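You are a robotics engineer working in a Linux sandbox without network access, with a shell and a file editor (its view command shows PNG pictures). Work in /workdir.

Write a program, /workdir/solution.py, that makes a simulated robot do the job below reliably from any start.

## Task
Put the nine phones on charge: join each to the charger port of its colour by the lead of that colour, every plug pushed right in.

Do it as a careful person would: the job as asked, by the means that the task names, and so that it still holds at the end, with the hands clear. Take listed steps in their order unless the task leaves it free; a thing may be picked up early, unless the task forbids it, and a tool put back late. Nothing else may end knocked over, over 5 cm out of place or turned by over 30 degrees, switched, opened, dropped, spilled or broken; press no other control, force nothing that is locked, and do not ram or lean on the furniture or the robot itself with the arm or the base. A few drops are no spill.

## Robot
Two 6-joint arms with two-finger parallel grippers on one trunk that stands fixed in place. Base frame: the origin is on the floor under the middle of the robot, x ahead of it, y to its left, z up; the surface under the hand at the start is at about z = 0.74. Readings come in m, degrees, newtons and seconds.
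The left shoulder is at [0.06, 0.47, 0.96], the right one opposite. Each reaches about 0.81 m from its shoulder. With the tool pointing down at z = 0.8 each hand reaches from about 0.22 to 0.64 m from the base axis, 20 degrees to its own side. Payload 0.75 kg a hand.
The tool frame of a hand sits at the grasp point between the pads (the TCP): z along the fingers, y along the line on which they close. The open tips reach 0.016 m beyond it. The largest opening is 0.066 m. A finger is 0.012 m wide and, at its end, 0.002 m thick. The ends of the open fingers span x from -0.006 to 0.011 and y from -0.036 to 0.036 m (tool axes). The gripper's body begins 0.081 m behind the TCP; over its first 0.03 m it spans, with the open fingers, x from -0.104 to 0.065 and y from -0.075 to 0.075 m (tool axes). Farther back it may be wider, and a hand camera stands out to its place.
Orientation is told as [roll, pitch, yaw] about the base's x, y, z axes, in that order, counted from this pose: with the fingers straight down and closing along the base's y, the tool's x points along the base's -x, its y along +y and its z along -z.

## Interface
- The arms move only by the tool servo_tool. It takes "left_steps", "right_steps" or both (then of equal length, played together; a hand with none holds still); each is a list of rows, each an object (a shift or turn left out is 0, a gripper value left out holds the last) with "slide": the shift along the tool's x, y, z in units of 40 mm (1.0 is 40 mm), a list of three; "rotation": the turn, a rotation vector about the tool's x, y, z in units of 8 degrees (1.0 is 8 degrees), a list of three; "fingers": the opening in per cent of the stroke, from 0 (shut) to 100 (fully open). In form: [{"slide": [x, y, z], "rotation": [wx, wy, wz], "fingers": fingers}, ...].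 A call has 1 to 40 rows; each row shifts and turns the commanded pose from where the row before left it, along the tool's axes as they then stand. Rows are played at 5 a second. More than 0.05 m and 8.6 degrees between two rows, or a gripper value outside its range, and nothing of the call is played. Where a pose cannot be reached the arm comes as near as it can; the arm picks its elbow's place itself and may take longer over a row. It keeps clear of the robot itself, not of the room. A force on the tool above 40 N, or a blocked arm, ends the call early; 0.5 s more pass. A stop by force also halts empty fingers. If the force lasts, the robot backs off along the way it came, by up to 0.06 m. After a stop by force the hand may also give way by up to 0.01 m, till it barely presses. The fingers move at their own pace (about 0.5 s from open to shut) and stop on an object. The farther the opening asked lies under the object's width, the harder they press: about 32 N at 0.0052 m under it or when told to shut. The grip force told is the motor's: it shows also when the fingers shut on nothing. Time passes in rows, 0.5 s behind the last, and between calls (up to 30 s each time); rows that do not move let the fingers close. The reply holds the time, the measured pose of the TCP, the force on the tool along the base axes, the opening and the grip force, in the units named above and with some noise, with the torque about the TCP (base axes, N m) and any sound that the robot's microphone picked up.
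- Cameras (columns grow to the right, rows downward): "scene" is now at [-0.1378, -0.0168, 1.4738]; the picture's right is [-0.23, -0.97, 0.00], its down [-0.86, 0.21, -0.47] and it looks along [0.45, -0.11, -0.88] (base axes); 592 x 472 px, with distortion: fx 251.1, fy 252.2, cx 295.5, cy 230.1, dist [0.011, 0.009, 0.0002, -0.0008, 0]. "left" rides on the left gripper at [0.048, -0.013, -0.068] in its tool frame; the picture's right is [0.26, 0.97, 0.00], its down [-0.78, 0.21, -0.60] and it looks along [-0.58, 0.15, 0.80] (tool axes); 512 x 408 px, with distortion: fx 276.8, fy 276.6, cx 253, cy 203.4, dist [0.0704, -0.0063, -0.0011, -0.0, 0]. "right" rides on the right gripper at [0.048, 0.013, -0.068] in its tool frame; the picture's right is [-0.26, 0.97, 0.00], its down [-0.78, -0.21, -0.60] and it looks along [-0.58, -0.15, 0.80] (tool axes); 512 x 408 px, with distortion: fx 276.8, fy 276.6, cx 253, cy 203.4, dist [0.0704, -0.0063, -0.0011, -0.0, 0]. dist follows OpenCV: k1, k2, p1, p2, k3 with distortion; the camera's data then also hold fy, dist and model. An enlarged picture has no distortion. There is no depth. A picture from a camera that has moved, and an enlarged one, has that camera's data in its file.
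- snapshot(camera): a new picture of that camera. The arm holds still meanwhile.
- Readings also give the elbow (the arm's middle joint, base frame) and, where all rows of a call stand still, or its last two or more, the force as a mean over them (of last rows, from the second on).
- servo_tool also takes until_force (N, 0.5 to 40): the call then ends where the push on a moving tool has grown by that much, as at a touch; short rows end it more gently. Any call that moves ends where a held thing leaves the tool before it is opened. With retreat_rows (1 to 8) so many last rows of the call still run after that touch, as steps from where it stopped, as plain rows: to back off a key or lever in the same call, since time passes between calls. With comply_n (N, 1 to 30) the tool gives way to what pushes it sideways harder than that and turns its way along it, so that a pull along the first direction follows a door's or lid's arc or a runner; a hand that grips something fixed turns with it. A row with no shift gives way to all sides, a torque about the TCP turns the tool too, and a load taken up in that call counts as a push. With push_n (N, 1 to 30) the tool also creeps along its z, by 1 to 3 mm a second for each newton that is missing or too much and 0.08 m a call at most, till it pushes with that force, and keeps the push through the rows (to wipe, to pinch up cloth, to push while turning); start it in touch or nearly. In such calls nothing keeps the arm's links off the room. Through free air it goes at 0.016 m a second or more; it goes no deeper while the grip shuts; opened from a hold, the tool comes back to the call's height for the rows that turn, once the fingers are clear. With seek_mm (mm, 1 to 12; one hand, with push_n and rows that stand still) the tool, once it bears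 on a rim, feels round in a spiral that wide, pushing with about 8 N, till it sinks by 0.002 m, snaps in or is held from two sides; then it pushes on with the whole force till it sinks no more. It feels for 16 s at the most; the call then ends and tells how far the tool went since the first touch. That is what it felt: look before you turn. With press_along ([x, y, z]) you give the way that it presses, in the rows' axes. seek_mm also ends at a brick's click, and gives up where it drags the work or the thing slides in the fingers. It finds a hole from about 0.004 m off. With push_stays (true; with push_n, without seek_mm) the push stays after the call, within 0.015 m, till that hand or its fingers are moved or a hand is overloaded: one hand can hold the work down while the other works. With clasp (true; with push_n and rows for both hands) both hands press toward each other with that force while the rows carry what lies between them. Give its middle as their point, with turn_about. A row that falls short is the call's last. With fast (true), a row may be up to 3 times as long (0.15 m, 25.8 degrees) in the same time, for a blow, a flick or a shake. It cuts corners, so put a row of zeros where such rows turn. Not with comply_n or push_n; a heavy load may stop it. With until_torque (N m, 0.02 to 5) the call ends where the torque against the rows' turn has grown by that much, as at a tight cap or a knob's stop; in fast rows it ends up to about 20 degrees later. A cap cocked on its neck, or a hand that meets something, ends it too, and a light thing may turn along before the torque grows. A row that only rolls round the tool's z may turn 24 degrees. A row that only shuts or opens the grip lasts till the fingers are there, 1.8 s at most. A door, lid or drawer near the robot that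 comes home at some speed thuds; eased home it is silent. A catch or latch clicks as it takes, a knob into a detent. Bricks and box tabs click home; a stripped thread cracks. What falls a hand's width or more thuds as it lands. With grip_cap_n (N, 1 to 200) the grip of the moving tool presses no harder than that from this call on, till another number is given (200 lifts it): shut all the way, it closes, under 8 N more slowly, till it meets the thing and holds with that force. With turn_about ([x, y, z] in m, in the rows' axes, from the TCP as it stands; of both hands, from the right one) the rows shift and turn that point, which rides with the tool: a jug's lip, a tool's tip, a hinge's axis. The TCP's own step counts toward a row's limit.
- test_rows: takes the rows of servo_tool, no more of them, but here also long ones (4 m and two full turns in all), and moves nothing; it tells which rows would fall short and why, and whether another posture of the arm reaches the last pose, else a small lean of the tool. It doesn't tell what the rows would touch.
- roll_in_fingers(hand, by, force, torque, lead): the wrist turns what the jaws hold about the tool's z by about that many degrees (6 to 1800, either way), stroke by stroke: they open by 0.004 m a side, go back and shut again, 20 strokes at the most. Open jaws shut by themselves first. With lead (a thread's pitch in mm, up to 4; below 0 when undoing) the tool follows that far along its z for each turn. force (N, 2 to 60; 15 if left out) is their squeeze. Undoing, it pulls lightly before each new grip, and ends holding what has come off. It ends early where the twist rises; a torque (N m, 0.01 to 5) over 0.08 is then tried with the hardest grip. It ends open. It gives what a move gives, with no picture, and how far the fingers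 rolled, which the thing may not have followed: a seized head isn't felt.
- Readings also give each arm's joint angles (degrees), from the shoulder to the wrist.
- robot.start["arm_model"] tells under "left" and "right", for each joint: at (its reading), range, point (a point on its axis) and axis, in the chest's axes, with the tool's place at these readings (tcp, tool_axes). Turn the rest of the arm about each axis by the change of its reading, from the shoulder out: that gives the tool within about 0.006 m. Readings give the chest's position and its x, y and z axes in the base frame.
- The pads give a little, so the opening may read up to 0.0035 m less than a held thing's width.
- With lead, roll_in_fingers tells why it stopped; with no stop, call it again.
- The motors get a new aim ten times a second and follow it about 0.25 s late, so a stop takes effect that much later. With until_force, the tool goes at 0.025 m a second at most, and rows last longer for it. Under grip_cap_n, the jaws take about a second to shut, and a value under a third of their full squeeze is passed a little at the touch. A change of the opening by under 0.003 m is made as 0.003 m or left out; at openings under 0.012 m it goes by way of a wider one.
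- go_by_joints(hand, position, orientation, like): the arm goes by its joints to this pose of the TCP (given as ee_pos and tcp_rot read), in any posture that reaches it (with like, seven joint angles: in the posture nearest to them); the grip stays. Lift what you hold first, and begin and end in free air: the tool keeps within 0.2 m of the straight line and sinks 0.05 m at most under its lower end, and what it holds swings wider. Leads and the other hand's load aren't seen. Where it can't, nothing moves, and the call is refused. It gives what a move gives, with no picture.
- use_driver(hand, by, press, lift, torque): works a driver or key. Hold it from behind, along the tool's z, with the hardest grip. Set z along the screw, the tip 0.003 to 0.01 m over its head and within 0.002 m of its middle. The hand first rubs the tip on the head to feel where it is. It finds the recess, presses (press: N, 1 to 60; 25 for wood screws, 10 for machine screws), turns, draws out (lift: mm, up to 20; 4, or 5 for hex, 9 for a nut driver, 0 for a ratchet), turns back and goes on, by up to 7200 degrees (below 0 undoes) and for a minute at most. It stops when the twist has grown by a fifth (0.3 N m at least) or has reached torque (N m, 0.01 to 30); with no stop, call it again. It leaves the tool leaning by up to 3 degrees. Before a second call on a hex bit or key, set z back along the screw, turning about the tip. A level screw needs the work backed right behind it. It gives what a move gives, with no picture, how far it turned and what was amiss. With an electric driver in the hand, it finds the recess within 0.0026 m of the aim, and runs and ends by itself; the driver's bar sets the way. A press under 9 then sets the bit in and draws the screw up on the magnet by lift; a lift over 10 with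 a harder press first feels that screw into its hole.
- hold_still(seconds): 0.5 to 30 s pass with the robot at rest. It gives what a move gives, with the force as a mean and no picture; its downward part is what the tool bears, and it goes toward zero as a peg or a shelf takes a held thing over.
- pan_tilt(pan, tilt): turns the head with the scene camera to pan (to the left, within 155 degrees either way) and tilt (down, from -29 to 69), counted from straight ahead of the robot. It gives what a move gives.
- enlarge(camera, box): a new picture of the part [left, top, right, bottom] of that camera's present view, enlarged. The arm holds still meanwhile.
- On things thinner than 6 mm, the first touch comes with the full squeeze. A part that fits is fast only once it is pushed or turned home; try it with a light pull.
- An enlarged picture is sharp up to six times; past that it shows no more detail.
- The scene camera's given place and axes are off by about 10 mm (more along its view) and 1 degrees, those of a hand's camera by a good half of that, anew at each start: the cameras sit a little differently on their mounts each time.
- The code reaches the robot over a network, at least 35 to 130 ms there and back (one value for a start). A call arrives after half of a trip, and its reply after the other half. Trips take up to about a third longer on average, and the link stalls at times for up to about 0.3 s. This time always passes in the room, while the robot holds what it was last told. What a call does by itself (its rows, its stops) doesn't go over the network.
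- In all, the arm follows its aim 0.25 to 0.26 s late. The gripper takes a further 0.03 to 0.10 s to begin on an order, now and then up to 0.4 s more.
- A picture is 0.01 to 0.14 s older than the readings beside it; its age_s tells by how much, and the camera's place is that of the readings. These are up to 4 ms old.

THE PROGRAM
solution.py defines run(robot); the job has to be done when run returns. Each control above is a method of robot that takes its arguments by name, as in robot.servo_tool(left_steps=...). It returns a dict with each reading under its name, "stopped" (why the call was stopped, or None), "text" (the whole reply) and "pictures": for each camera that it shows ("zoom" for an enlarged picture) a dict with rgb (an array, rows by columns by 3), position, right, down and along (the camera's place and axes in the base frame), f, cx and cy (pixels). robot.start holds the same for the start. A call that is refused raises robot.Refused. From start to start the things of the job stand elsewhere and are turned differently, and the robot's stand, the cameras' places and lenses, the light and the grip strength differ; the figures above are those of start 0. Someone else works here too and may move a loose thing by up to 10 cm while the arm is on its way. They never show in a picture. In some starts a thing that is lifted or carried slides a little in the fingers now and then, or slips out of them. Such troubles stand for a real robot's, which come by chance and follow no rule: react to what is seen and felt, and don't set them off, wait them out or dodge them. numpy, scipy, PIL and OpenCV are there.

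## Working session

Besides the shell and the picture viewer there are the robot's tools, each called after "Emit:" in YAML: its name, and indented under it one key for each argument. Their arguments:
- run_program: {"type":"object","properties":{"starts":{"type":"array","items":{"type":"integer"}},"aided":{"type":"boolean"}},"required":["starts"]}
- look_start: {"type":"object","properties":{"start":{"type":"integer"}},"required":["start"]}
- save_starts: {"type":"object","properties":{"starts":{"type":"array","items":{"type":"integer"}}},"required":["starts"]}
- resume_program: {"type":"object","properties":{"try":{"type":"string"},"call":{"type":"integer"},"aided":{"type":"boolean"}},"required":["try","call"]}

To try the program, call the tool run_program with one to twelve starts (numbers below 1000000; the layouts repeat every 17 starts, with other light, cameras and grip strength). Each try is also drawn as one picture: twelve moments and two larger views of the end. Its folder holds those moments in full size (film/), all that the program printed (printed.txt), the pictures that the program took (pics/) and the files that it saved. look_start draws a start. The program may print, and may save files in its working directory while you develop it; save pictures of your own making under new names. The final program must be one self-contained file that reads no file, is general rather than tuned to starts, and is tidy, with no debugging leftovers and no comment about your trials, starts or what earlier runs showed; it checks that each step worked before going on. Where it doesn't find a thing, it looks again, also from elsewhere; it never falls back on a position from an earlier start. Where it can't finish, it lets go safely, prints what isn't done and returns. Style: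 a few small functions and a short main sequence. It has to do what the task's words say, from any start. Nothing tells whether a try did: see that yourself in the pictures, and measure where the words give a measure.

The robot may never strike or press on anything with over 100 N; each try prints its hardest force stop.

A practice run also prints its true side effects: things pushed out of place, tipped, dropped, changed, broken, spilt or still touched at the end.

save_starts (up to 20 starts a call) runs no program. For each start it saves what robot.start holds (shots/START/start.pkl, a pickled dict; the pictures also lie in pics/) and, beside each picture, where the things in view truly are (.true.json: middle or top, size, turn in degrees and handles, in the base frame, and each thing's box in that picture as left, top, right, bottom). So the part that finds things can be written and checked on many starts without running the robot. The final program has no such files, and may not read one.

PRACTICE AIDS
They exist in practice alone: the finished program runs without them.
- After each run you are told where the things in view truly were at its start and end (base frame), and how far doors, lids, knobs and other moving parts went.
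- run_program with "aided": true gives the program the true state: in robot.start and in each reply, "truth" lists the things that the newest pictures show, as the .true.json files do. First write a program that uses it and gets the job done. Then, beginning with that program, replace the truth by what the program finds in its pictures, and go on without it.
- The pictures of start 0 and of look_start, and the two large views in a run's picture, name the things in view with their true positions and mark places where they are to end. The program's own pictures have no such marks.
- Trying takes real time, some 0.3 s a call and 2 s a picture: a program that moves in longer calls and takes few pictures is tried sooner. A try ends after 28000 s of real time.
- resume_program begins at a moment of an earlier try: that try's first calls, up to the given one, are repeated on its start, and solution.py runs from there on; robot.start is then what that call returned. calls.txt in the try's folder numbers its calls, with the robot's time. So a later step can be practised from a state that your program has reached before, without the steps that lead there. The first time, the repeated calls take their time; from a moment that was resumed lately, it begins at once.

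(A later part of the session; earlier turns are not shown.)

View /workdir/tmp/a.png

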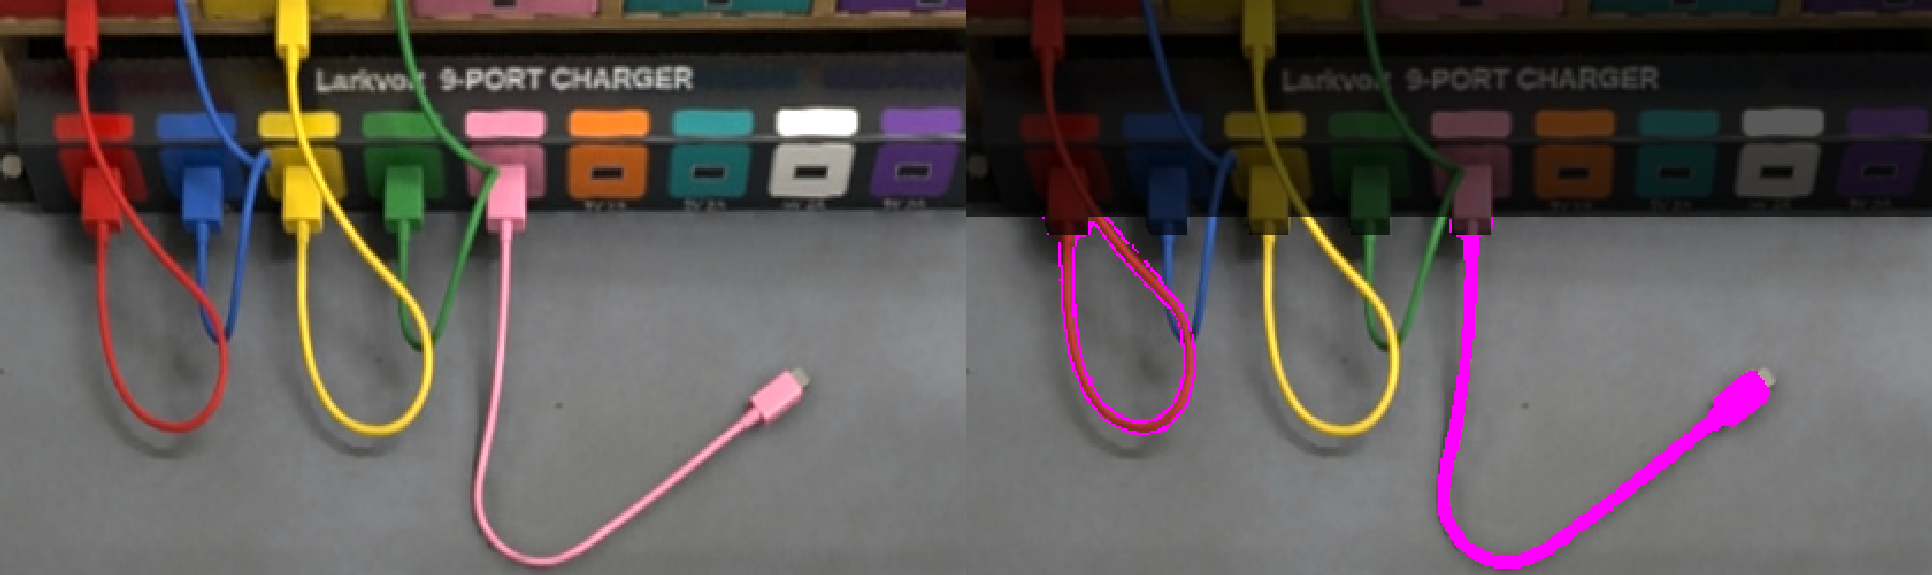

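```bash
cd /workdir; grep -E 'view|fingers' runs/042_start209/log.txt | grep -v viewpoint | cut -c1-170 | head -12; sed -n '/^245 /,/^345 /p' runs/042_start209/log.txt | grep -v ' gap [42]' | cut -c1-140; echo; sed -n '/^437 /,/^482 /p' runs/042_start209/log.txt | grep -v ' gap [42]' | cut -c1-140
```

```text
15    fingers 1.0 [4.34 2.5  0.16] [(np.float64(0.98), array([4.5 , 2.66, 0.17])), (np.float64(0.94), array([4.33, 2.74, 0.59]))]
18 left view 0 8 8 0.09596906541594385 [ 0.17 -0.14 -0.03  0.69 -0.39 -3.64] [479.47 -71.67 761.  ] -0.34703526944990754
20 left view 0 6 11 0.4392045332894831 [ 0.41  0.36  0.24 -1.29  0.03 -1.11] [482.7  -64.75 761.  ] 0.23053761780244256
22 left view 25 5 15 0.6008100490432641 [ 0.36  0.17  0.41 -1.   -0.04 -1.42] [481.65 -64.22 761.  ] 0.09381628411943317
24 left view -30 9 19 0.7466889693550267 [ 0.15  0.03  0.49 -0.47 -0.66 -2.48] [480.08 -67.86 761.  ] -0.44350779672591467
30    fingers 1.0 [  7.56  -1.62 -12.31] [(np.float64(0.94), array([  7.5 ,  -1.81, -12.26])), (np.float64(0.88), array([  7.34,  -1.82, -11.88]))]
33 right view 0 7 7 0.13256541157906732 [-0.11 -0.06  0.04  2.92  1.47 -0.01] [473.99 -69.73 761.  ] -0.7978998383786999
35 right view 0 7 14 0.1683750625288959 [-0.1  -0.06  0.23  2.56  1.26  0.45] [474.28 -70.15 761.  ] -0.8243295629539258
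37 right view 25 6 20 0.19829392827811532 [-0.06 -0.15  0.35  2.61  1.19  0.43] [473.65 -69.89 761.  ] -0.9624593044024466
39 right view -30 9 20 0.40681786302812695 [-0.09 -0.05  0.31  2.43  1.41  0.55] [473.72 -71.48 761.  ] -0.8367492969892969
245 locate teal {'large plug': (array([ -62.11, -493.14]), -6), 'small plug': (array([ -90.4 , -568.96]), -30)}
245 === JOIN red 284.6 316.7
251 locate red {'large plug': (array([-90.59, 315.62]), -18), 'small plug': (array([-153.36,  227.62]), -48)}
254    fit 1.0 [ 1.43  0.83 -1.69 -0.09  3.07  2.46]
254    spot 0.89 [ 2.65 -3.57 -1.69]
254   pick left 10 [-87.91 312.06 -18.67] [  0.38   3.05 -15.09]
256    fit 1.0 [-0.    0.08 -0.22  0.02  0.43  0.1 ]
259    at grip [ 0.15  0.61  0.7  -0.07  0.07 -0.16] [0.2, 0.8, 3.9]
267    held 1.0 [ -0.37   0.04   1.1    0.08 -20.36   0.46] 0.0148
267    viewpoint (-20, -2, 0) 6.0
269    port 1.0 0.95 [-0.15  0.1  -2.66 -0.63  0.02  0.15] nose [-16.56   1.32   3.04]
269    viewpoint (-13, -2, 0) 6.0
271    port 1.0 0.95 [ 0.74 -0.6   0.65 -0.48 -0.09  0.13] nose [-13.12  -1.44  -1.92]
277      gap 0 [-2.46 -2.96 -0.94]
278      gap 0 [-0.59 -3.64  1.72]
279      gap 0 [-1.69 -1.96  0.62]
280    press 5 [1.39 1.08 0.72] [-16.7, 11.0, 2.5] 0
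281    press 9 [1.43 0.79 0.22] [-25.7, 14.1, 4.3] 0
282    press 13 [1.48 0.6  0.15] [-25.4, 11.3, 2.9] 0
283 MISSED [ 1.71 -0.45 -1.11] [0.3 0. ] 1.4
287      gap 0 [-0.91 -0.58 -1.75]
288      gap 0 [-0.42 -1.24  0.41]
289      gap 0 [-0.32 -1.39  0.11]
290    press 5 [ 1.28 -0.67  0.2 ] [-17.9, 10.3, 3.0] 0
291    press 9 [ 2.59 -0.55  0.4 ] [-7.3, -1.4, 3.5] 0
292    press 13 [ 2.75 -0.47  0.33] [-28.0, 14.2, 2.2] 0
293    press 17 [ 2.83 -0.56  0.29] [-33.5, 14.7, 2.0] 0
294   TEXT 363.7 stopped in row 2 (left hand): the force on the tool passed its limit at 40 N (the readings are from after the stop); the co
294 STOPPED stopped in row 2 (left hand): the force on the tool passed its limit at 40 N (the readings are from after the stop); the command
296 MISSED [ 1.58 -0.07  0.1 ] [0.3 0. ] 1.3
300      gap 0 [-1.87  0.08 -2.13]
301      gap 0 [-1.87  0.08 -2.13]
302      gap 0 [-1.77 -0.02 -2.13]
303    press 5 [-1.49 -0.21 -1.77] [-8.4, 2.5, 1.6] 0
304    press 9 [-1.08 -0.24 -1.17] [-13.9, 4.4, 3.4] 0
305    press 13 [-1.   -0.33 -1.1 ] [-26.9, 11.5, 1.8] 0
306 MISSED [-1.23  0.09 -0.94] [0.3 0. ] -1.5
310      gap 0 [-0.78 -0.96 -1.9 ]
311      gap 0 [-1.36  0.52 -3.76]
312      gap 0 [-1.44  1.02 -3.32]
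313    press 5 [ 0.39  1.74 -2.5 ] [-12.2, 5.4, 2.4] 0
314    press 9 [ 0.4   1.68 -2.63] [-21.4, 10.9, 1.4] 0
315    press 13 [ 0.48  1.6  -2.67] [-22.2, 9.8, 2.1] 0
316 MISSED [ 0.18  1.58 -1.97] [ 0.3 -1. ] 0.4
320    held 1.0 [-0.22 -0.03  0.09 -0.05 -0.36 -0.1 ] 0.0148
320    viewpoint (-20, -2, 0) 6.0
322    port 0.99 0.96 [-0.27 -0.01  0.43 -0.39 -0.04  0.11] nose [-18.67  -0.07  -2.96]
322    viewpoint (-13, -2, 0) 6.0
324    port 1.0 0.94 [ 0.36 -0.39  0.39 -0.46 -0.09  0.14] nose [-14.11  -3.24  -1.19]
330      gap 0 [-1.2  -0.59  0.74]
331      gap 0 [-1.   -0.69  0.74]
332      gap 0 [-0.9  -0.66  0.74]
333    press 5 [ 1.21  0.2  -0.26] [-15.5, 8.9, 0.9] 0
334    press 9 [ 2.82  0.01 -0.37] [-19.1, 8.3, -0.6] 0
335    press 13 [ 3.68  0.02 -0.24] [-28.4, 13.7, 1.7] 0
336    press 17 [ 3.74 -0.06 -0.31] [-32.9, 15.0, 1.0] 0
337   TEXT 402.5 stopped in row 2 (left hand): the force on the tool passed its limit at 40 N (the readings are from after the stop); the co
337 STOPPED stopped in row 2 (left hand): the force on the tool passed its limit at 40 N (the readings are from after the stop); the command
339 MISSED [ 3.41  0.15 -0.34] [0.3 0. ] 1.2
343      gap 0 [-0.88  0.85 -0.81]
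344      gap 0 [-0.81  0.2   1.92]
345      gap 0 [-0.87  0.17  1.69]

437 === JOIN red 498.9 316.7
443 locate red {'large plug': (array([-49.11, 132.86]), -6), 'small plug': (array([-52.13,  87.96]), -6)}
446    fit 1.0 [-3.48  0.25  3.48 -0.03  2.46 -0.6 ]
446    spot 0.9 [-1.43 -0.31  3.48]
446   pick left 30 [-50.54 132.54 -13.5 ] [ 0.09  2.46 -6.16]
448    fit 0.99 [-0.09 -0.69  0.33 -0.09  0.75 -0.01]
452    at grip [ 0.34  0.13 -0.37 -0.15  0.07  0.19] [-6.3, 8.6, 5.3]
460    held 1.0 [-0.17  0.14  1.21 -0.25 -1.29  0.62] 0.0148
460    viewpoint (-20, -4, 0) 6.0
462    port 0.92 0.92 [-3.23 -0.03  5.25  0.16  0.05  0.01] nose [-17.25  -7.05  -3.81]
462    viewpoint (-13, -4, -2) 6.0
464    port 0.94 0.93 [-2.99 -0.22  1.43 -0.07  0.05  0.03] nose [-9.63 -5.05 -3.78]
470      gap 0 [-2.78 -1.74  1.58]
471      gap 0 [-2.78 -1.74  1.58]
472      gap 0 [-2.78 -1.7   1.48]
473    press 5 [-2.71 -1.78  1.49] [-14.1, 8.7, 7.1] 0
474    press 9 [-2.6  -1.69  1.49] [-19.7, 10.2, 6.6] 0
475    press 13 [ 0.91 -0.87  2.14] [-18.3, 7.8, 2.3] 0
476   TEXT 534.7 heard: snap
476    press 17 [ 5.46 -0.41  2.13] [-17.4, 6.4, 1.3] 1
477    press 21 [ 6.46 -0.37  1.83] [-31.4, 14.8, 7.5] 1
478    IN [ 6.16 -0.08  1.73] [0.3 0. ] -2.8
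481    fit 1.0 [-0.67 -0.73  0.33 -0.13 -0.32  0.4 ]
481 === JOIN red 539.0 316.7
485 locate red {'small plug': (array([-62.62,  52.36]), -42)}
488    fit 1.0 [-0.42  0.32  0.25 -0.07 -0.25 -1.06]
488    spot 0.87 [-0.04 -1.43  0.25]
488   pick left 30 [-62.65  50.93 -17.48] [ -0.15  -0.22 -42.62]
490    fit 0.94 [-0.53  0.67 -1.85 -0.15  0.25  0.07]
496    at grip [-1.6   2.22 -2.08 -0.29 -0.2   0.19] [-7.8, 13.4, 10.3]
502    held 1.0 [ 2.58  0.1   2.7  -0.05  0.2   0.5 ] 0.0108
502    viewpoint (-20, -6, 0) 6.0
504    port 1.0 0.88 [-0.19  0.71  1.49 -0.02  0.01  0.  ] nose [-20.22  -5.98  -2.6 ]
504    viewpoint (-13, -4, -2) 6.0
506    port 1.0 0.88 [ 0.19 -0.12  0.15 -0.08 -0.01  0.01] nose [-12.23  -5.1   -2.36]
512      gap 0 [-1.87 -1.72  1.08]
513      gap 0 [-1.67 -1.72  1.08]
514      gap 0 [-1.57 -1.86  1.08]
515    press 5 [-0.98 -2.11  1.09] [-15.2, 10.1, 3.2] 1
516    press 9 [-0.87 -2.07  1.09] [-17.9, 8.2, 3.9] 1
517    press 13 [-0.69 -2.21  1.05] [-18.7, 6.7, 3.1] 1
518 MISSED [-0.79 -2.06  1.05] [0.3 0. ] -1.0
522      gap 0 [-0.83 -1.31  0.43]
523      gap 0 [-0.72 -1.26  0.37]
524      gap 0 [-0.72 -1.26  0.27]
525    press 5 [ 0.68 -1.49  0.42] [-9.8, 5.7, 2.7] 1
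526    press 9 [ 1.   -1.45  0.46] [-17.5, 8.3, 3.5] 1
527    press 13 [ 2.08 -1.14  0.32] [-20.9, 10.3, 2.6] 1
528    press 17 [ 3.09 -1.09  0.42] [-23.5, 10.4, 1.6] 1
529   TEXT 583.8 heard: snap
529    press 21 [ 6.55 -0.73  2.01] [-20.7, 3.0, 1.0] 2
530    press 25 [ 7.02 -1.07  0.52] [-27.5, 8.0, 2.1] 2
531    IN [ 6.51 -0.83  0.57] [0.3 0. ] 0.0
534    fit 1.0 [-0.52 -1.51  0.75  0.11 -1.18  0.46]
534 === JOIN blue 588.6 316.7
541 locate blue {'large plug': (array([  21.89, -255.86]), 6), 'small plug': (array([  25.87, -296.96]), 6)}
541 relay blue None large plug  [  21.89 -255.86] 6 -> [-60.  60.] 0
544    fit 1.0 [ 2.08  0.4  -1.12  0.04 -0.23  0.49]
544    spot 0.91 [ 1.01  7.77 -1.12]
544   pick right 20 [  22.79 -248.07  -18.1 ] [ 0.06 -0.22  7.32]
546    fit 1.0 [-0.18  0.68  0.72 -0.01  0.6   0.09]
551    at grip [-1.75  0.07 -0.44 -0.15 -0.58 -0.43] [0.0, 0.0, 9.6]
564 locate blue {'large plug': (array([-58.11,  56.86]), -6), 'small plug': (array([-63.13,   5.96]), -6)}
567    fit 1.0 [ 2.2   1.58 -2.69  0.1   4.5   1.57]
567    spot 0.92 [ 2.37  0.42 -2.69]
567   pick left 30 [-55.75  57.3  -19.68] [ 0.32  4.49 -3.98]
569    fit 1.0 [-0.29 -0.09  0.19 -0.17  0.47 -0.02]
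575    at grip [-0.82  1.18  0.65 -0.13 -0.13  0.26] [-6.2, 10.6, 4.8]
583    held 0.99 [-0.14  0.01  1.46  0.01 -2.72 -0.11] 0.0148
583    viewpoint (-20, -4, 0) 6.0
585    port 1.0 0.93 [-0.21  0.08 -0.73 -0.02 -0.01  0.01] nose [-19.2   -6.47  -0.08]
585    viewpoint (-13, -4, -2) 6.0
587    port 1.0 0.93 [ 0.19 -0.68 -0.11 -0.03 -0.03  0.02] nose [-13.97  -6.74  -1.48]
593      gap 0 [ 0.95 -1.11  0.83]
594      gap 0 [-0.01 -0.01  0.1 ]
595    press 5 [ 2.93 -0.22  1.69] [-11.6, 9.4, 4.4] 2
596    press 9 [ 3.42 -0.15  1.66] [-19.1, 14.6, 5.4] 2
597    press 13 [ 5.23 -0.08  1.9 ] [-16.1, 6.9, 4.3] 2
598    press 17 [ 5.74 -0.14  1.8 ] [-24.0, 11.7, 4.1] 2
599   TEXT 660.5 heard: snap
599    press 21 [10.28  0.4   1.99] [-27.9, 13.2, 2.7] 3
600    IN [10.06  0.54  1.94] [0.3 0. ] 1.1
603    fit 0.97 [-0.63 -0.16  0.81 -0.79 -1.59  0.29]
603 === JOIN blue 663.9 623.0
607 locate blue {'small plug': (array([-66.36,   5.62]), -48)}
610    fit 0.99 [ 0.95  1.28 -1.08 -0.11 -0.55  1.07]
610    spot 0.89 [ 1.64 -0.8  -1.08]
610   pick left 30 [-64.71   4.84 -18.81] [ -0.33  -0.47 -46.49]
612    fit 0.97 [-0.03  0.15 -0.33 -0.08  0.61  0.13]
618    at grip [-0.97 -1.44 -1.96 -0.   -0.    0.14] [-5.7, 9.8, 3.1]
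624    held 0.87 [ 0.65  0.04  2.   -0.   -3.85 -0.  ] 0.0108
624    viewpoint (-20, -6, 0) 6.0
626    port 1.0 0.88 [ 0.11  0.45  0.89 -0.1  -0.01  0.01] nose [-19.16  -2.72  -4.19]
626    viewpoint (-13, -4, -2) 5.8
628    port 1.0 0.86 [ 0.09 -0.73  0.39 -0.1  -0.03  0.02] nose [-15.23  -7.12  -3.76]
634      gap 0 [-1.32 -0.81 -0.61]
635      gap 0 [-1.13 -0.81 -0.66]
636      gap 0 [-1.55 -1.01  0.  ]
637    press 5 [ 0.14 -0.41 -0.05] [-18.0, 12.5, 1.0] 3
638    press 9 [ 0.35 -0.47 -0.05] [-15.1, 8.9, 0.3] 3
639    press 13 [ 1.8  -0.79  0.34] [-10.6, -1.0, -0.1] 3
640    press 17 [ 2.19 -0.71  0.1 ] [-27.5, 14.8, -1.3] 3
641   TEXT 702.3 heard: snap
641    press 21 [ 6.16 -0.07  1.03] [-26.3, 10.8, -0.9] 4
642    press 25 [ 6.27 -0.67 -0.14] [-34.4, 16.6, 0.5] 4
643    IN [5.65 0.04 0.11] [0.3 0. ] -0.9
646    fit 0.97 [ 1.25 -1.13  1.    0.12 -2.24  0.31]
646 === JOIN yellow 707.3 623.0
653 locate orange {'large plug': (array([-60.29, -77.28]), -12), 'small plug': (array([ -88.4 , -147.96]), -30)}
653 relay orange [-0.06  0.11] large plug  [-60.29 -77.28] -12 -> [-60. -90.] 0
656    fit 1.0 [ 1.35  0.21 -0.99 -0.36  5.91 -0.89]
656    spot 0.91 [ 0.4   1.08 -0.99]
656   pick right 30 [-59.91 -76.19 -17.97] [  0.22   5.93 -12.04]
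658    fit 1.0 [-0.17  0.68 -0.08 -0.06  0.29 -0.01]
661    at grip [-0.91 -0.17  0.4  -0.27 -0.2   0.04] [-3.5, -5.0, 3.9]
674 locate orange {'large plug': (array([-58.11, -90.14]), -6), 'small plug': (array([ -58.07, -122.  ]), 0)}
677 locate yellow {'large plug': (array([ 116.95, -491.  ]), 0), 'small plug': (array([  88.07, -569.04]), -24)}
680    fit 1.0 [0.56 1.6  0.42 0.28 6.63 3.1 ]
680    spot 0.86 [ 4.64 11.33  0.42]
680   pick right 25 [ 121.43 -479.6   -16.57] [ 0.92  6.58 -8.05]
682    fit 1.0 [-0.21 -0.05 -0.   -0.22  0.6  -0.19]
687    at grip [-0.09 -0.54  0.03  0.01  0.    0.27] [-8.4, 1.4, 2.2]
695    held 0.99 [-0.24 -0.05  0.87 -0.08 -0.57 -0.07] 0.0148
695    viewpoint (-20, 4, 0) 6.0
697    port 0.87 1.0 [-2.05  3.26 -1.05 -0.16  0.08  0.01] nose [-18.5    0.62  -0.29]
697    viewpoint (-13, 4, -2) 6.0
699    port 0.93 0.93 [-2.05 -0.18  1.44 -0.17  0.06  0.01] nose [-10.15   4.27  -4.41]
705      gap 0 [-1.53  2.27  1.64]
706      gap 0 [-1.54  2.24  1.44]
707      gap 0 [-1.84  1.73  1.55]
708    press 5 [-0.43  1.62  1.64] [-11.2, -11.0, 3.8] 0
709    press 9 [0.89 1.55 1.49] [-18.7, -16.1, 3.8] 0
710    press 13 [1.93 1.31 1.72] [-21.0, -14.9, 4.5] 0
711    press 17 [2.93 1.2  1.61] [-16.7, -4.1, 2.2] 0
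712   TEXT 781.2 heard: snap
712    press 21 [7.48 0.88 1.55] [-25.9, -13.2, 1.0] 1
713    IN [7.37 0.99 1.35] [-0.3  0. ] -1.6
716    fit 1.0 [-1.26  0.33 -0.29  0.03  0.29 -0.35]
716 === JOIN yellow 711.5 784.5
720 locate yellow {'small plug': (array([-67.62, -37.64]), -42)}
723    fit 1.0 [ 2.19  0.27 -2.38 -0.02 -0.17 -3.01]
723    spot 0.87 [ 0.86 -0.21 -2.38]
723   pick left 30 [-66.77 -37.84 -20.1 ] [ -0.08  -0.16 -44.57]
725    fit 1.0 [ 0.56 -0.12 -0.3  -0.03  0.1  -0.04]
728    at grip [-0.76  0.46 -0.69  0.12  0.09 -0.1 ] [0.4, -1.5, 6.1]
733    held 0.98 [ 0.32 -0.    2.46  0.14 -0.1  -0.12] 0.0108
733    viewpoint (-20, -6, 0) 6.0
735    port 1.0 0.88 [ 0.06  1.29 -0.53  0.02 -0.04  0.01] nose [-20.51  -5.19  -1.43]
735    viewpoint (-13, -4, -2) 5.9
737    port 1.0 0.94 [ 0.12 -1.25  0.07  0.   -0.05  0.02] nose [-14.11  -4.43  -1.14]
743      gap 0 [-1.25 -0.84  1.1 ]
744      gap 0 [-0.93 -1.16  1.1 ]
745      gap 0 [-0.95 -1.29  1.06]
746    press 5 [ 0.69 -1.63  1.14] [-4.0, -2.3, 1.5] 4
747    press 9 [ 0.97 -1.2   0.95] [-13.7, 7.9, 1.8] 4
748    press 13 [ 1.07 -1.15  0.95] [-20.8, 13.4, 1.3] 4
749 MISSED [ 0.97 -1.01  0.85] [0.3 0. ] 0.7
753      gap 0 [-1.41 -0.97  1.51]
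754      gap 0 [-1.31 -0.97  1.51]
755      gap 0 [-1.21 -1.07  1.51]
756    press 5 [ 0.1  -1.86  1.37] [-6.9, 2.7, 2.5] 4
757    press 9 [ 0.2  -1.96  1.37] [-17.6, 9.9, 2.4] 4
758    press 13 [ 0.59 -1.66  1.42] [-23.2, 15.9, 1.1] 4
759 MISSED [ 0.39 -1.52  1.32] [0.3 0. ] 0.1
763      gap 0 [-1.11 -1.43  1.27]
764      gap 0 [-1.   -1.63  1.27]
765      gap 0 [-0.9  -1.63  1.27]
766    press 5 [-0.   -2.07  1.32] [-12.3, 8.7, 3.1] 4
767    press 9 [ 0.1  -2.02  1.32] [-11.6, 4.3, 2.2] 4
768    press 13 [ 0.49 -1.61  1.33] [-21.5, 12.2, 0.8] 4
769 MISSED [ 0.28 -1.37  1.18] [0.3 0. ] -0.0
773      gap 0 [-0.85 -0.97  0.74]
774      gap 0 [-0.75 -0.97  0.64]
775      gap 0 [-0.41 -1.16  0.47]
776    press 5 [ 0.4  -1.96  0.73] [-14.0, 9.0, 2.2] 4
777    press 9 [ 0.5  -2.06  0.73] [-18.3, 11.2, 4.2] 4
778    press 13 [ 0.6  -2.05  0.73] [-18.8, 6.9, 4.0] 4
779 MISSED [ 0.3  -1.91  0.73] [ 0.3 -1. ] 0.4
783    held 0.93 [-0.15  0.04  0.43 -0.06 -1.73  0.26] 0.0108
783    viewpoint (-20, -6, 0) 6.0
785    port 0.84 1.0 [ 0.48 -0.3  -0.58 -0.02 -0.02  0.  ] nose [-16.89  -1.45  -3.31]
785    viewpoint (-13, -4, 0) 6.0
787    port 1.0 1.0 [-0.09 -0.75  1.12 -0.02 -0.06  0.02] nose [-12.74  -5.34  -1.18]
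793      gap 0 [-1.58 -1.04  0.66]
794      gap 0 [-2.03  1.56 -2.15]
795      gap 0 [-1.29 -0.5   0.16]
796    press 5 [-0.08 -1.37  0.91] [-7.1, 1.5, 2.3] 4
797    press 9 [-0.08 -1.47  0.91] [-20.3, 16.2, 1.5] 4
798    press 13 [ 0.02 -1.47  0.91] [-19.4, 9.6, 0.4] 4
799 MISSED [-0.4  -1.4   1.73] [0.3 0. ] -0.1
803      gap 0 [-0.03 -0.67  1.42]
804      gap 0 [-1.31  0.27  0.15]
805      gap 0 [-1.41  0.51  0.15]
806    press 5 [0.3  0.54 1.25] [-14.1, 12.4, 0.0] 4
807    press 9 [0.89 0.41 1.11] [-20.4, 14.9, 0.2] 4
< truncated lines 269-312 >
...ght 30 [-63.03 -86.54 -17.14] [ -0.32   0.25 -47.35]
897    fit 0.99 [-0.08  0.32 -0.7  -0.06 -0.15 -0.05]
902    at grip [-0.89  0.98 -1.2  -0.11 -0.05  0.27] [0.5, 0.5, 5.4]
907    held 0.98 [ 0.68 -0.09  1.9  -0.08 -0.27 -0.14] 0.0108
907    viewpoint (-20, 6, 0) 6.0
909    port 0.97 1.0 [ 0.14  3.86  0.77 -0.05 -0.    0.  ] nose [-22.3    3.58  -1.33]
909    viewpoint (-13, 6, -2) 6.0
911    port 1.0 0.86 [-0.84  0.38 -0.1  -0.01 -0.01 -0.02] nose [-12.16   4.46  -3.24]
917      gap 0 [-0.97  2.04  1.29]
918      gap 0 [-0.68  2.15  1.2 ]
919      gap 0 [-0.89  2.06  1.28]
920    press 5 [0.71 1.66 1.09] [-16.9, -15.2, 2.0] 2
921    press 9 [0.91 1.72 1.09] [-21.2, -14.0, 2.8] 2
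922    press 13 [1.81 1.17 1.18] [-19.1, -8.1, 1.5] 2
923    press 17 [3.04 1.1  1.01] [-20.5, -7.2, 1.4] 2
924   TEXT 996.5 heard: snap
924    press 21 [6.45 0.41 2.29] [-24.5, -7.3, 1.2] 3
925    press 25 [7.09 1.02 1.07] [-16.2, 4.7, 4.9] 3
926    IN [6.82 1.25 0.9 ] [-0.3  0. ] 0.3
929    fit 0.89 [-0.41  1.51  1.   -0.68 -1.8  -0.09]
929 === JOIN pink 883.6 1001.5
936 locate pink {'large plug': (array([ -75.86, -258.33]), -42), 'small plug': (array([-104.62, -289.64]), -42)}
939    fit 1.0 [-1.27  0.25  1.73 -0.53  0.69 -3.28]
939    spot 0.83 [ 0.95 -2.04  1.73]
939   pick right 30 [ -74.88 -260.35  -15.26] [ -0.3    0.83 -38.44]
941    fit 1.0 [ 0.09  0.95 -0.96  0.18 -0.36  0.1 ]
947    at grip [-0.26 -1.5  -1.27  0.41 -0.05  0.16] [-12.2, -4.6, 13.1]
955    held 1.0 [ 0.45 -0.03  2.62  0.17 -0.25 -0.26] 0.0148
955    viewpoint (-20, 4, 0) 6.0
957    port 1.0 0.93 [-0.37 -3.48  0.13 -0.13  0.01  0.  ] nose [-17.51   6.17  -1.92]
957    viewpoint (-13, 4, -4) 6.0
959    port 1.0 0.92 [ 0.33 -0.46  0.61 -0.01  0.    0.  ] nose [-12.55   4.46  -5.35]
965      gap 0 [-0.2   1.84  0.47]
966      gap 0 [-1.21 -1.03 -0.63]
967      gap 0 [-0.54 -2.54 -0.27]
968    press 5 [ 0.14 -1.42 -0.74] [-14.7, -11.7, 5.1] 3
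969    press 9 [ 0.06 -1.13 -0.94] [-14.7, -7.3, 4.5] 3
970    press 13 [ 0.17 -1.13 -0.94] [-19.7, -9.8, 4.4] 3
971 MISSED [ 0.1  -0.61 -1.19] [-0.3  0. ] 0.1
975      gap 0 [-0.3   1.12  0.59]
976      gap 0 [-0.92  0.23  0.07]
977    press 5 [-0.06 -2.52 -0.76] [-11.1, -6.9, 5.7] 3
978    press 9 [-0.01 -1.39 -1.42] [-17.5, -11.4, 5.5] 3
979    press 13 [ 0.11 -1.51 -1.37] [-19.0, -8.6, 5.2] 3
980 MISSED [-0.19 -1.12 -1.67] [-0.3  0. ] -0.1
984      gap 0 [-0.43  0.33 -0.02]
985      gap 0 [-0.29  1.03  0.71]
986      gap 0 [-0.15  0.33  0.18]
987    press 5 [1.55 0.78 0.4 ] [-10.3, -7.0, 3.1] 3
988    press 9 [2.45 1.02 0.48] [-12.8, -7.9, 4.1] 3
989    press 13 [3.78 1.19 0.62] [-16.0, -7.5, 4.0] 3
990    press 17 [4.46 1.22 0.61] [-20.9, -9.3, 3.1] 3
991   TEXT 1061.7 heard: snap
991    press 21 [8.79 1.18 0.56] [-21.6, -7.1, 1.2] 4
992    press 25 [8.94 1.24 0.44] [-26.4, -10.9, 3.0] 4
993    IN [8.89 1.37 0.39] [-0.3  0. ] -0.1
996    fit 0.91 [-1.    1.5   0.53 -0.24  0.2  -0.38]
996 === JOIN pink 883.6 1066.4
1000 locate pink {'small plug': (array([ -73.17, -130.03]), -54)}
1003    fit 0.99 [-0.32  1.8   0.66 -0.55  0.42  1.68]
1003    spot 0.81 [ 1.39 -0.6   0.66]
1003   pick right 30 [ -71.77 -130.61  -17.07] [ -0.31   0.64 -51.49]
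1005    fit 1.0 [ 0.18  0.52 -0.22 -0.02 -0.04 -0.06]
1011    at grip [-1.42 -0.31 -0.19  0.05 -0.34  0.01] [-5.6, -7.8, 6.7]
1016    held 0.89 [ 0.59 -0.    3.17 -0.2  -0.49 -1.04] 0.0108
1016    viewpoint (-20, 6, 0) 6.0
1018    port 1.0 0.98 [ 0.3   1.29 -0.27  0.01 -0.01 -0.  ] nose [-20.62   3.56   0.39]
1018    viewpoint (-13, 6, -4) 6.0
1020    port 1.0 1.0 [-0.71  0.08  0.47 -0.02 -0.03 -0.02] nose [-11.29   3.83  -4.66]
1026      gap 0 [-0.96  0.39 -0.96]
1027      gap 0 [-0.97  0.34 -1.06]
1028      gap 0 [-1.02  0.29 -0.6 ]
1029    press 5 [0.18 1.66 1.02] [-13.1, -8.9, 4.0] 4
1030    press 9 [1.01 1.75 1.16] [-12.7, -4.1, 3.6] 4
1031    press 13 [1.95 1.7  1.1 ] [-18.3, -8.7, 4.4] 4
1032    press 17 [3.15 1.49 1.19] [-20.8, -7.7, 3.6] 4
1033   TEXT 1102.4 heard: snap
1033    press 21 [6.39 1.09 1.24] [-22.4, -7.0, 2.4] 5
1034    press 25 [6.59 1.32 1.06] [-25.6, -6.3, 4.3] 5
1035    IN [5.99 0.99 1.18] [-0.3  0. ] -0.5
1038    fit 0.99 [-1.54  1.65  0.23 -0.72  0.4   0.02]
1038 === JOIN orange 883.6 1107.3
1045 locate orange {'large plug': (array([ 117.95, -492.  ]), 0), 'small plug': (array([ 107.87, -540.04]), -6)}
1048    fit 1.0 [ 0.58  1.1  -0.56  0.08  7.82  3.45]
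1048    spot 0.86 [ 5.56  7.84 -0.56]
1048   pick right 20 [ 123.4  -484.08  -17.55] [ 0.84  7.78 -7.69]
1050    fit 1.0 [ 0.87  0.46  0.37 -0.17  0.38  0.01]
1054    at grip [-0.48 -0.45  0.42 -0.02 -0.2  -0.14] [-8.7, -0.3, 2.1]
1062    held 1.0 [-0.32 -0.05  0.79  0.1  -0.16 -0.09] 0.0148
1062    viewpoint (-20, 4, 0) 6.0
1064    port 1.0 0.93 [ 0.8  -0.72 -0.36 -0.19 -0.02  0.02] nose [-19.3    3.53   0.83]
1064    viewpoint (-13, 4, 0) 6.0
1066    port 1.0 0.93 [ 0.98 -1.04 -0.03 -0.11 -0.04  0.01] nose [-13.16   4.08  -0.67]
1072      gap 0 [-0.13 -1.44 -0.4 ]
1073      gap 0 [-0.93 -3.34 -1.2 ]
1074      gap 0 [ 0.48 -1.48 -0.12]
1075    press 5 [ 3.24  0.34 -0.43] [-11.2, -7.4, 1.8] 5
1076    press 9 [ 4.01  0.73 -0.21] [-13.7, -6.1, 2.1] 5
1077    press 13 [ 5.33  0.85 -0.38] [-16.9, -7.8, 1.4] 5
1078    press 17 [ 6.52  1.29 -0.09] [-22.2, -10.1, 2.1] 5
1079   TEXT 1150.9 heard: snap
1079    press 21 [10.42  0.94 -0.01] [-19.8, -4.4, -2.7] 6
1080    press 25 [10.77  1.13 -0.22] [-29.0, -10.3, 2.1] 6
1081    IN [10.61  1.18 -0.36] [-0.3  0. ] 1.6
1084    fit 0.98 [-0.65  1.34  0.43 -0.44 -0.07 -0.31]
1084 === JOIN orange 883.6 1155.8
1088 locate orange {'small plug': (array([ -60.97, -161.83]), -36)}
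1091    fit 1.0 [ 0.97  0.86 -0.37 -0.11 -1.1   1.22]
1091    spot 0.89 [ 1.72 -2.7  -0.37]
1091   pick right 30 [ -59.21 -164.51  -18.1 ] [ -0.5   -1.01 -39.94]
1093    fit 0.99 [-0.85  0.28  0.14 -0.13  0.55  0.18]
1098    at grip [-0.75  1.67 -1.81 -0.14 -0.31 -0.12] [-0.4, 2.0, 9.0]
1104    held 0.86 [ 0.24 -0.21  4.25  0.18  0.75 -0.8 ] 0.0108
1104    viewpoint (-20, 6, 0) 6.0
1106    port 1.0 0.73 [-0.26  4.32  0.45  0.07 -0.01 -0.01] nose [-20.74   5.15  -2.43]
1106    viewpoint (-13, 6, -2) 6.0
1108    port 1.0 0.84 [-0.73 -0.62  0.54  0.17 -0.01 -0.03] nose [-11.06   6.66  -3.7 ]
1114      gap 0 [-1.43  1.27  1.09]
1115      gap 0 [-1.34  1.33  1.09]
1116      gap 0 [-1.34  1.33  1.09]
1117    press 5 [0.15 1.43 1.19] [-13.0, -8.0, 1.9] 6
1118    press 9 [0.4  1.44 1.05] [-16.7, -6.8, 3.5] 6
1119    press 13 [1.04 1.04 1.09] [-20.4, -8.7, 2.3] 6
1120    press 17 [3.03 0.82 1.17] [-20.8, -3.7, 1.3] 6
1121   TEXT 1191.1 heard: snap
1121    press 21 [6.36 0.46 1.82] [-24.3, -6.3, 0.8] 7
1122    press 25 [6.67 0.88 1.13] [-28.5, -9.5, 2.6] 7
1123    IN [6.21 0.87 1.19] [-0.3  0. ] -0.3
1126    fit 0.97 [-0.79  1.51  0.34 -0.1  -0.34  0.01]
1126 === JOIN teal 883.6 1196.3
1133 locate teal {'large plug': (array([ -62.11, -493.14]), -6), 'small plug': (array([ -90.4 , -568.96]), -30)}
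1136    fit 1.0 [ 2.1   1.62 -1.49  0.1   5.22  2.81]
1136    spot 0.88 [ 5.23  7.18 -1.49]
1136   pick right 10 [ -56.98 -485.89  -18.48] [ 0.61  5.19 -8.35]
1138    fit 1.0 [-0.38  0.51  0.8  -0.24  0.86 -0.14]
1142    at grip [ 0.51 -0.74  0.91 -0.08  0.27  0.31] [-6.6, 3.6, 5.7]
1150    held 1.0 [-0.5   0.    1.2  -0.08 -1.17  0.27] 0.0148
1150    viewpoint (-20, 2, -2) 6.0
1152    port 1.0 0.93 [ 0.64 -1.5  -0.76 -0.21 -0.01  0.03] nose [-21.19   3.56  -2.61]
1152    viewpoint (-13, 2, 0) 6.0
1154    port 1.0 0.94 [ 0.88 -0.71 -0.01 -0.21  0.    0.04] nose [-13.88   2.3   -0.95]
1160      gap 0 [ 0.62  0.42 -0.34]
1161      gap 0 [-0.13 -1.21 -0.51]
1162      gap 0 [-0.95 -1.14 -0.53]
1163    press 5 [ 3.03  0.53 -0.23] [-11.7, -5.8, 2.1] 7
1164    press 9 [ 4.94  0.79 -0.01] [-16.1, -7.0, 2.8] 7
1165    press 13 [ 5.59  0.89 -0.04] [-21.1, -7.9, 1.9] 7
1166    press 17 [ 6.39  0.96 -0.14] [-24.2, -8.9, 0.5] 7
1167   TEXT 1235.7 heard: snap
1167    press 21 [10.59  0.81 -0.15] [-21.9, -4.8, -3.7] 8
1168    press 25 [10.85  1.   -0.36] [-26.2, -6.8, -0.2] 8
1169    IN [10.52  0.99 -0.38] [-0.3  0. ] 1.5
1172    fit 0.89 [-0.74  1.22  0.35 -0.48 -0.2  -0.04]
1172 === JOIN teal 883.6 1240.7
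1176 locate teal {'small plug': (array([ -82.17, -216.03]), -54)}
1179    fit 0.99 [ 0.48  0.88  0.89 -0.37 -0.02 -0.58]
1179    spot 0.89 [ 1.11 -2.79  0.89]
1179   pick right 30 [ -81.01 -218.8   -16.84] [ -0.36   0.15 -53.75]
1181    fit 0.98 [-0.5   0.44 -0.62  0.03 -0.11 -0.03]
1187    at grip [-1.32  1.33 -1.48 -0.3  -0.39  0.04] [-0.3, 1.3, 8.6]
1193    held 0.82 [ 0.48 -0.09  4.68 -0.03  1.08 -0.4 ] 0.0108
1193    viewpoint (-20, 6, 0) 6.0
1195    port 1.0 0.79 [-0.53  0.82  1.2   0.07 -0.01 -0.02] nose [-20.27   6.54  -1.59]
1195    viewpoint (-13, 6, -2) 5.9
1197    port 1.0 1.0 [-0.67 -0.99  0.3   0.06 -0.03 -0.03] nose [-11.37   5.54  -3.61]
1203      gap 0 [-0.37  0.81  0.64]
1204      gap 0 [-0.27  0.91  0.74]
1205      gap 0 [-0.32  0.77  0.79]
1206    press 5 [1.12 1.08 0.86] [-15.3, -7.7, 4.3] 8
1207    press 9 [2.25 1.52 1.  ] [-16.8, -5.8, 4.2] 8
1208    press 13 [3.   1.52 0.94] [-20.0, -7.1, 3.1] 8
1209   TEXT 1274.7 heard: snap
1209    press 17 [6.42 1.71 2.37] [-18.8, -4.2, 2.5] 9
1210    press 21 [6.54 1.65 0.89] [-29.4, -8.4, 3.9] 9
1211    IN [6.22 1.67 0.89] [-0.3  0. ] -0.3
1214    fit 0.99 [ 0.12  2.17  0.37 -0.39 -0.43 -0.08]
1214 === JOIN white 883.6 1279.1
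1221 locate white {'large plug': (array([ 209.89, -388.14]), -6), 'small plug': (array([ 179.6 , -469.96]), -30)}
1224    fit 0.98 [-0.84  0.24  0.58  0.47  5.57 -0.49]
1224    spot 0.78 [-0.79 11.48  0.58]
1224   pick right 30 [ 208.93 -376.68  -16.4 ] [ 0.73  5.54 -5.65]
1226    fit 0.98 [ 0.77  0.81 -1.29 -0.13  0.24 -0.14]
1229    at grip [-0.79 -0.51  0.35 -0.04 -0.18  0.26] [-13.3, 0.1, 6.3]
1237    held 0.71 [ 0.43 -0.11  1.6  -0.12 -0.61 -0.52] 0.0148
1237    viewpoint (-20, 4, 0) 6.0
1239    port 1.0 0.93 [-0.01 -0.6  -0.38  0.06 -0.   -0.  ] nose [-17.72   4.87  -0.67]
1239    viewpoint (-13, 4, -2) 6.0
1241    port 1.0 0.93 [ 0.29 -0.72  0.69  0.17  0.   -0.01] nose [-12.23   4.58  -4.01]
1247      gap 0 [0.39 0.72 1.5 ]
1248      gap 0 [0.71 1.17 1.39]
1249      gap 0 [0.71 1.07 1.4 ]
1250    press 5 [1.83 1.29 1.86] [-9.6, -5.0, 5.2] 9
1251    press 9 [3.69 1.35 1.63] [-12.8, -3.7, 5.5] 9
1252    press 13 [4.51 1.22 1.78] [-17.3, -4.2, 4.7] 9
1253    press 17 [5.25 1.47 2.02] [-21.3, -4.9, 3.2] 9
1254   TEXT 1320.0 heard: snap
1254    press 21 [9.23 0.97 1.89] [-19.6, -2.9, 1.7] 10
1255    press 25 [9.53 0.99 1.82] [-27.0, -7.3, 3.7] 10
1256    IN [9.24 1.02 1.88] [-0.3  0. ] 0.2
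1259    fit 0.88 [-0.93  1.25  1.05 -0.35  0.21 -0.29]
1259 === JOIN white 883.6 1324.9
1263 locate white {'small plug': (array([ -59.62, -251.64]), -42)}
1266    fit 0.98 [-0.67  0.55  0.94 -0.33  0.52 -2.86]
1266    spot 0.8 [-1.03  0.96  0.94]
1266   pick right 30 [ -60.67 -250.69  -16.78] [ -0.13   0.62 -44.02]
1268    fit 0.96 [ 0.    0.61 -0.29 -0.07  0.01 -0.4 ]
1270    at grip [-0.92 -0.43 -0.06 -0.01 -0.07  0.19] [-0.3, 0.4, 4.3]
1275    held 0.95 [ 0.7  -0.01  2.92 -0.09 -2.38 -0.69] 0.0108
1275    viewpoint (-20, 6, 0) 6.0
1277    port 0.87 1.0 [ 0.27  4.27 -0.07  0.04 -0.01 -0.  ] nose [-22.12   3.1   -1.95]
1277    viewpoint (-13, 6, -2) 6.0
1279    port 1.0 1.0 [-0.66 -0.23  0.02  0.11 -0.03 -0.03] nose [-12.35   5.25  -3.34]
1285      gap 0 [-0.55 -0.42  0.14]
1286    press 5 [0.2  0.6  1.42] [-12.9, -5.4, 2.8] 10
1287    press 9 [1.65 0.85 1.27] [-17.3, -6.8, 2.9] 10
1288    press 13 [3.09 1.16 1.42] [-22.4, -7.4, 1.9] 10
1289   TEXT 1354.3 heard: snap
1289    press 17 [6.47 1.03 1.59] [-20.7, -4.7, 1.0] 11
1290    press 21 [6.8  1.24 1.44] [-30.3, -8.6, 3.1] 11
1291    IN [6.6  1.29 1.43] [-0.3  0. ] 0.1
1294    fit 0.85 [-1.75  2.66  3.19 -0.41  2.23 -0.13]
1294 === JOIN purple 883.6 1358.7
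1301 locate purple {'large plug': (array([ -30.  , -338.45]), -24), 'small plug': (array([ -49.93, -376.04]), -24)}
1304    fit 0.99 [ 2.06  0.66 -0.2  -0.07  0.8  -1.18]
1304    spot 0.91 [-0.78  0.91 -0.2 ]
1304   pick right 30 [ -30.79 -337.55  -17.19] [  0.1    0.81 -24.35]
1306    fit 0.98 [ 0.01  0.09 -0.02 -0.05 -0.25  0.  ]
1312    at grip [-1.46 -0.77 -0.81  0.17 -0.43  0.11] [0.1, 0.0, 6.2]
1320    held 0.95 [ 1.63 -0.11  2.84 -0.05 -4.27 -0.5 ] 0.0148
1320    viewpoint (-20, 4, 0) 6.0
1322    port 1.0 0.93 [ 0.19 -2.26 -0.    0.19  0.   -0.01] nose [-19.25   6.24  -1.61]
1322    viewpoint (-13, 4, -2) 6.0
1324    port 1.0 0.93 [ 0.72 -0.57  0.56  0.11  0.    0.  ] nose [-10.61   3.21  -2.03]
1330      gap 0 [ 0.03 -0.79 -1.1 ]
1331      gap 0 [1.11 0.51 2.34]
1332      gap 0 [-0.18 -0.63 -0.27]
1333    press 5 [ 1.28 -1.56 -0.48] [-14.0, -4.9, 8.0] 11
1334    press 9 [ 1.36 -1.15 -0.9 ] [-19.6, -6.8, 7.3] 11
1335    press 13 [ 1.81 -1.31 -1.1 ] [-23.4, -6.1, 8.9] 11
1336    press 17 [ 1.72 -1.26 -1.2 ] [-25.0, -5.5, 5.6] 11
1337 MISSED [ 1.47 -1.1  -1.13] [-0.3  0. ] 1.3
1341      gap 0 [0.42 1.36 0.89]
1342      gap 0 [-0.06  1.06  0.78]
1343      gap 0 [-1.7  -1.11 -1.55]
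1344    press 5 [ 0.05 -3.17 -1.89] [-11.1, -5.8, 2.8] 11
1345    press 9 [ 0.17 -3.13 -1.96] [-18.7, -7.5, 5.1] 11
1346    press 13 [ 0.24 -3.09 -2.07] [-23.4, -9.2, 5.1] 11
1347 MISSED [-0.03 -3.03 -2.11] [-0.3  0. ] 0.0
1351      gap 0 [0.44 0.8  0.96]
1352      gap 0 [-0.07  0.5   0.65]
1353      gap 0 [-0.07  0.51  0.65]
1354    press 5 [2.25 0.97 0.75] [-11.3, -3.6, 4.1] 11
1355    press 9 [4.19 1.55 0.71] [-17.7, -6.4, 5.3] 11
1356    press 13 [5.2  1.77 0.71] [-18.9, -4.5, 6.4] 11
1357   TEXT 1418.3 heard: snap
1357    press 17 [9.03 1.22 0.65] [-18.9, -2.9, 2.0] 12
1358    press 21 [9.25 1.33 0.59] [-25.9, -4.0, 5.4] 12
1359    IN [9.04 1.33 0.59] [-0.3  0. ] 0.0
1362    fit 0.84 [-1.16  1.48 -0.1  -0.36  0.16 -0.46]
1362 === JOIN purple 883.6 1422.6
1366 locate purple {'small plug': (array([ -73.17, -304.03]), -54)}
1369    fit 0.99 [ 0.68  1.05  0.39 -0.32  0.15  0.14]
1369    spot 0.89 [-0.63  0.15  0.39]
1369   pick right 30 [ -73.8  -303.89  -17.34] [ -0.22   0.29 -53.02]
1371    fit 1.0 [ 0.07  0.49 -0.58  0.05 -0.04  0.02]
1376    at grip [-1.41  0.87 -1.14 -0.11 -0.33  0.24] [-2.9, -1.0, 9.0]
1382    held 0.96 [ 0.55 -0.12  3.1   0.09 -0.08 -0.5 ] 0.0108
1382    viewpoint (-20, 6, 0) 6.0
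1384    port 1.0 0.96 [-0.53  2.45  0.2   0.08 -0.02 -0.02] nose [-19.46   5.43  -0.67]
1384    viewpoint (-13, 6, -4) 6.0
1386    port 1.0 1.0 [-0.79 -1.24  0.54  0.11 -0.03 -0.04] nose [-11.81   6.72  -5.61]
1392      gap 0 [-1.32  1.12  1.04]
1393      gap 0 [-1.08  1.05  1.09]
1394      gap 0 [-0.98  1.15  1.09]
1395    press 5 [1.13 0.62 0.92] [-8.8, -1.7, 2.6] 12
1396    press 9 [1.51 0.64 0.92] [-16.5, -4.6, 1.9] 12
1397    press 13 [3.12 1.08 1.24] [-14.9, -1.2, 3.0] 12
1398   TEXT 1456.0 heard: snap
1398    press 17 [6.78 0.95 3.  ] [-20.0, -2.5, 2.8] 13
1399    press 21 [7.08 1.17 1.03] [-29.1, -5.1, 1.5] 13
1400    IN [6.81 1.2  1.08] [-0.3  0. ] 0.3
1403    fit 0.89 [-0.64  1.82  0.74 -0.15 -0.94  0.08]
1404 real 2640 cpu 94
```

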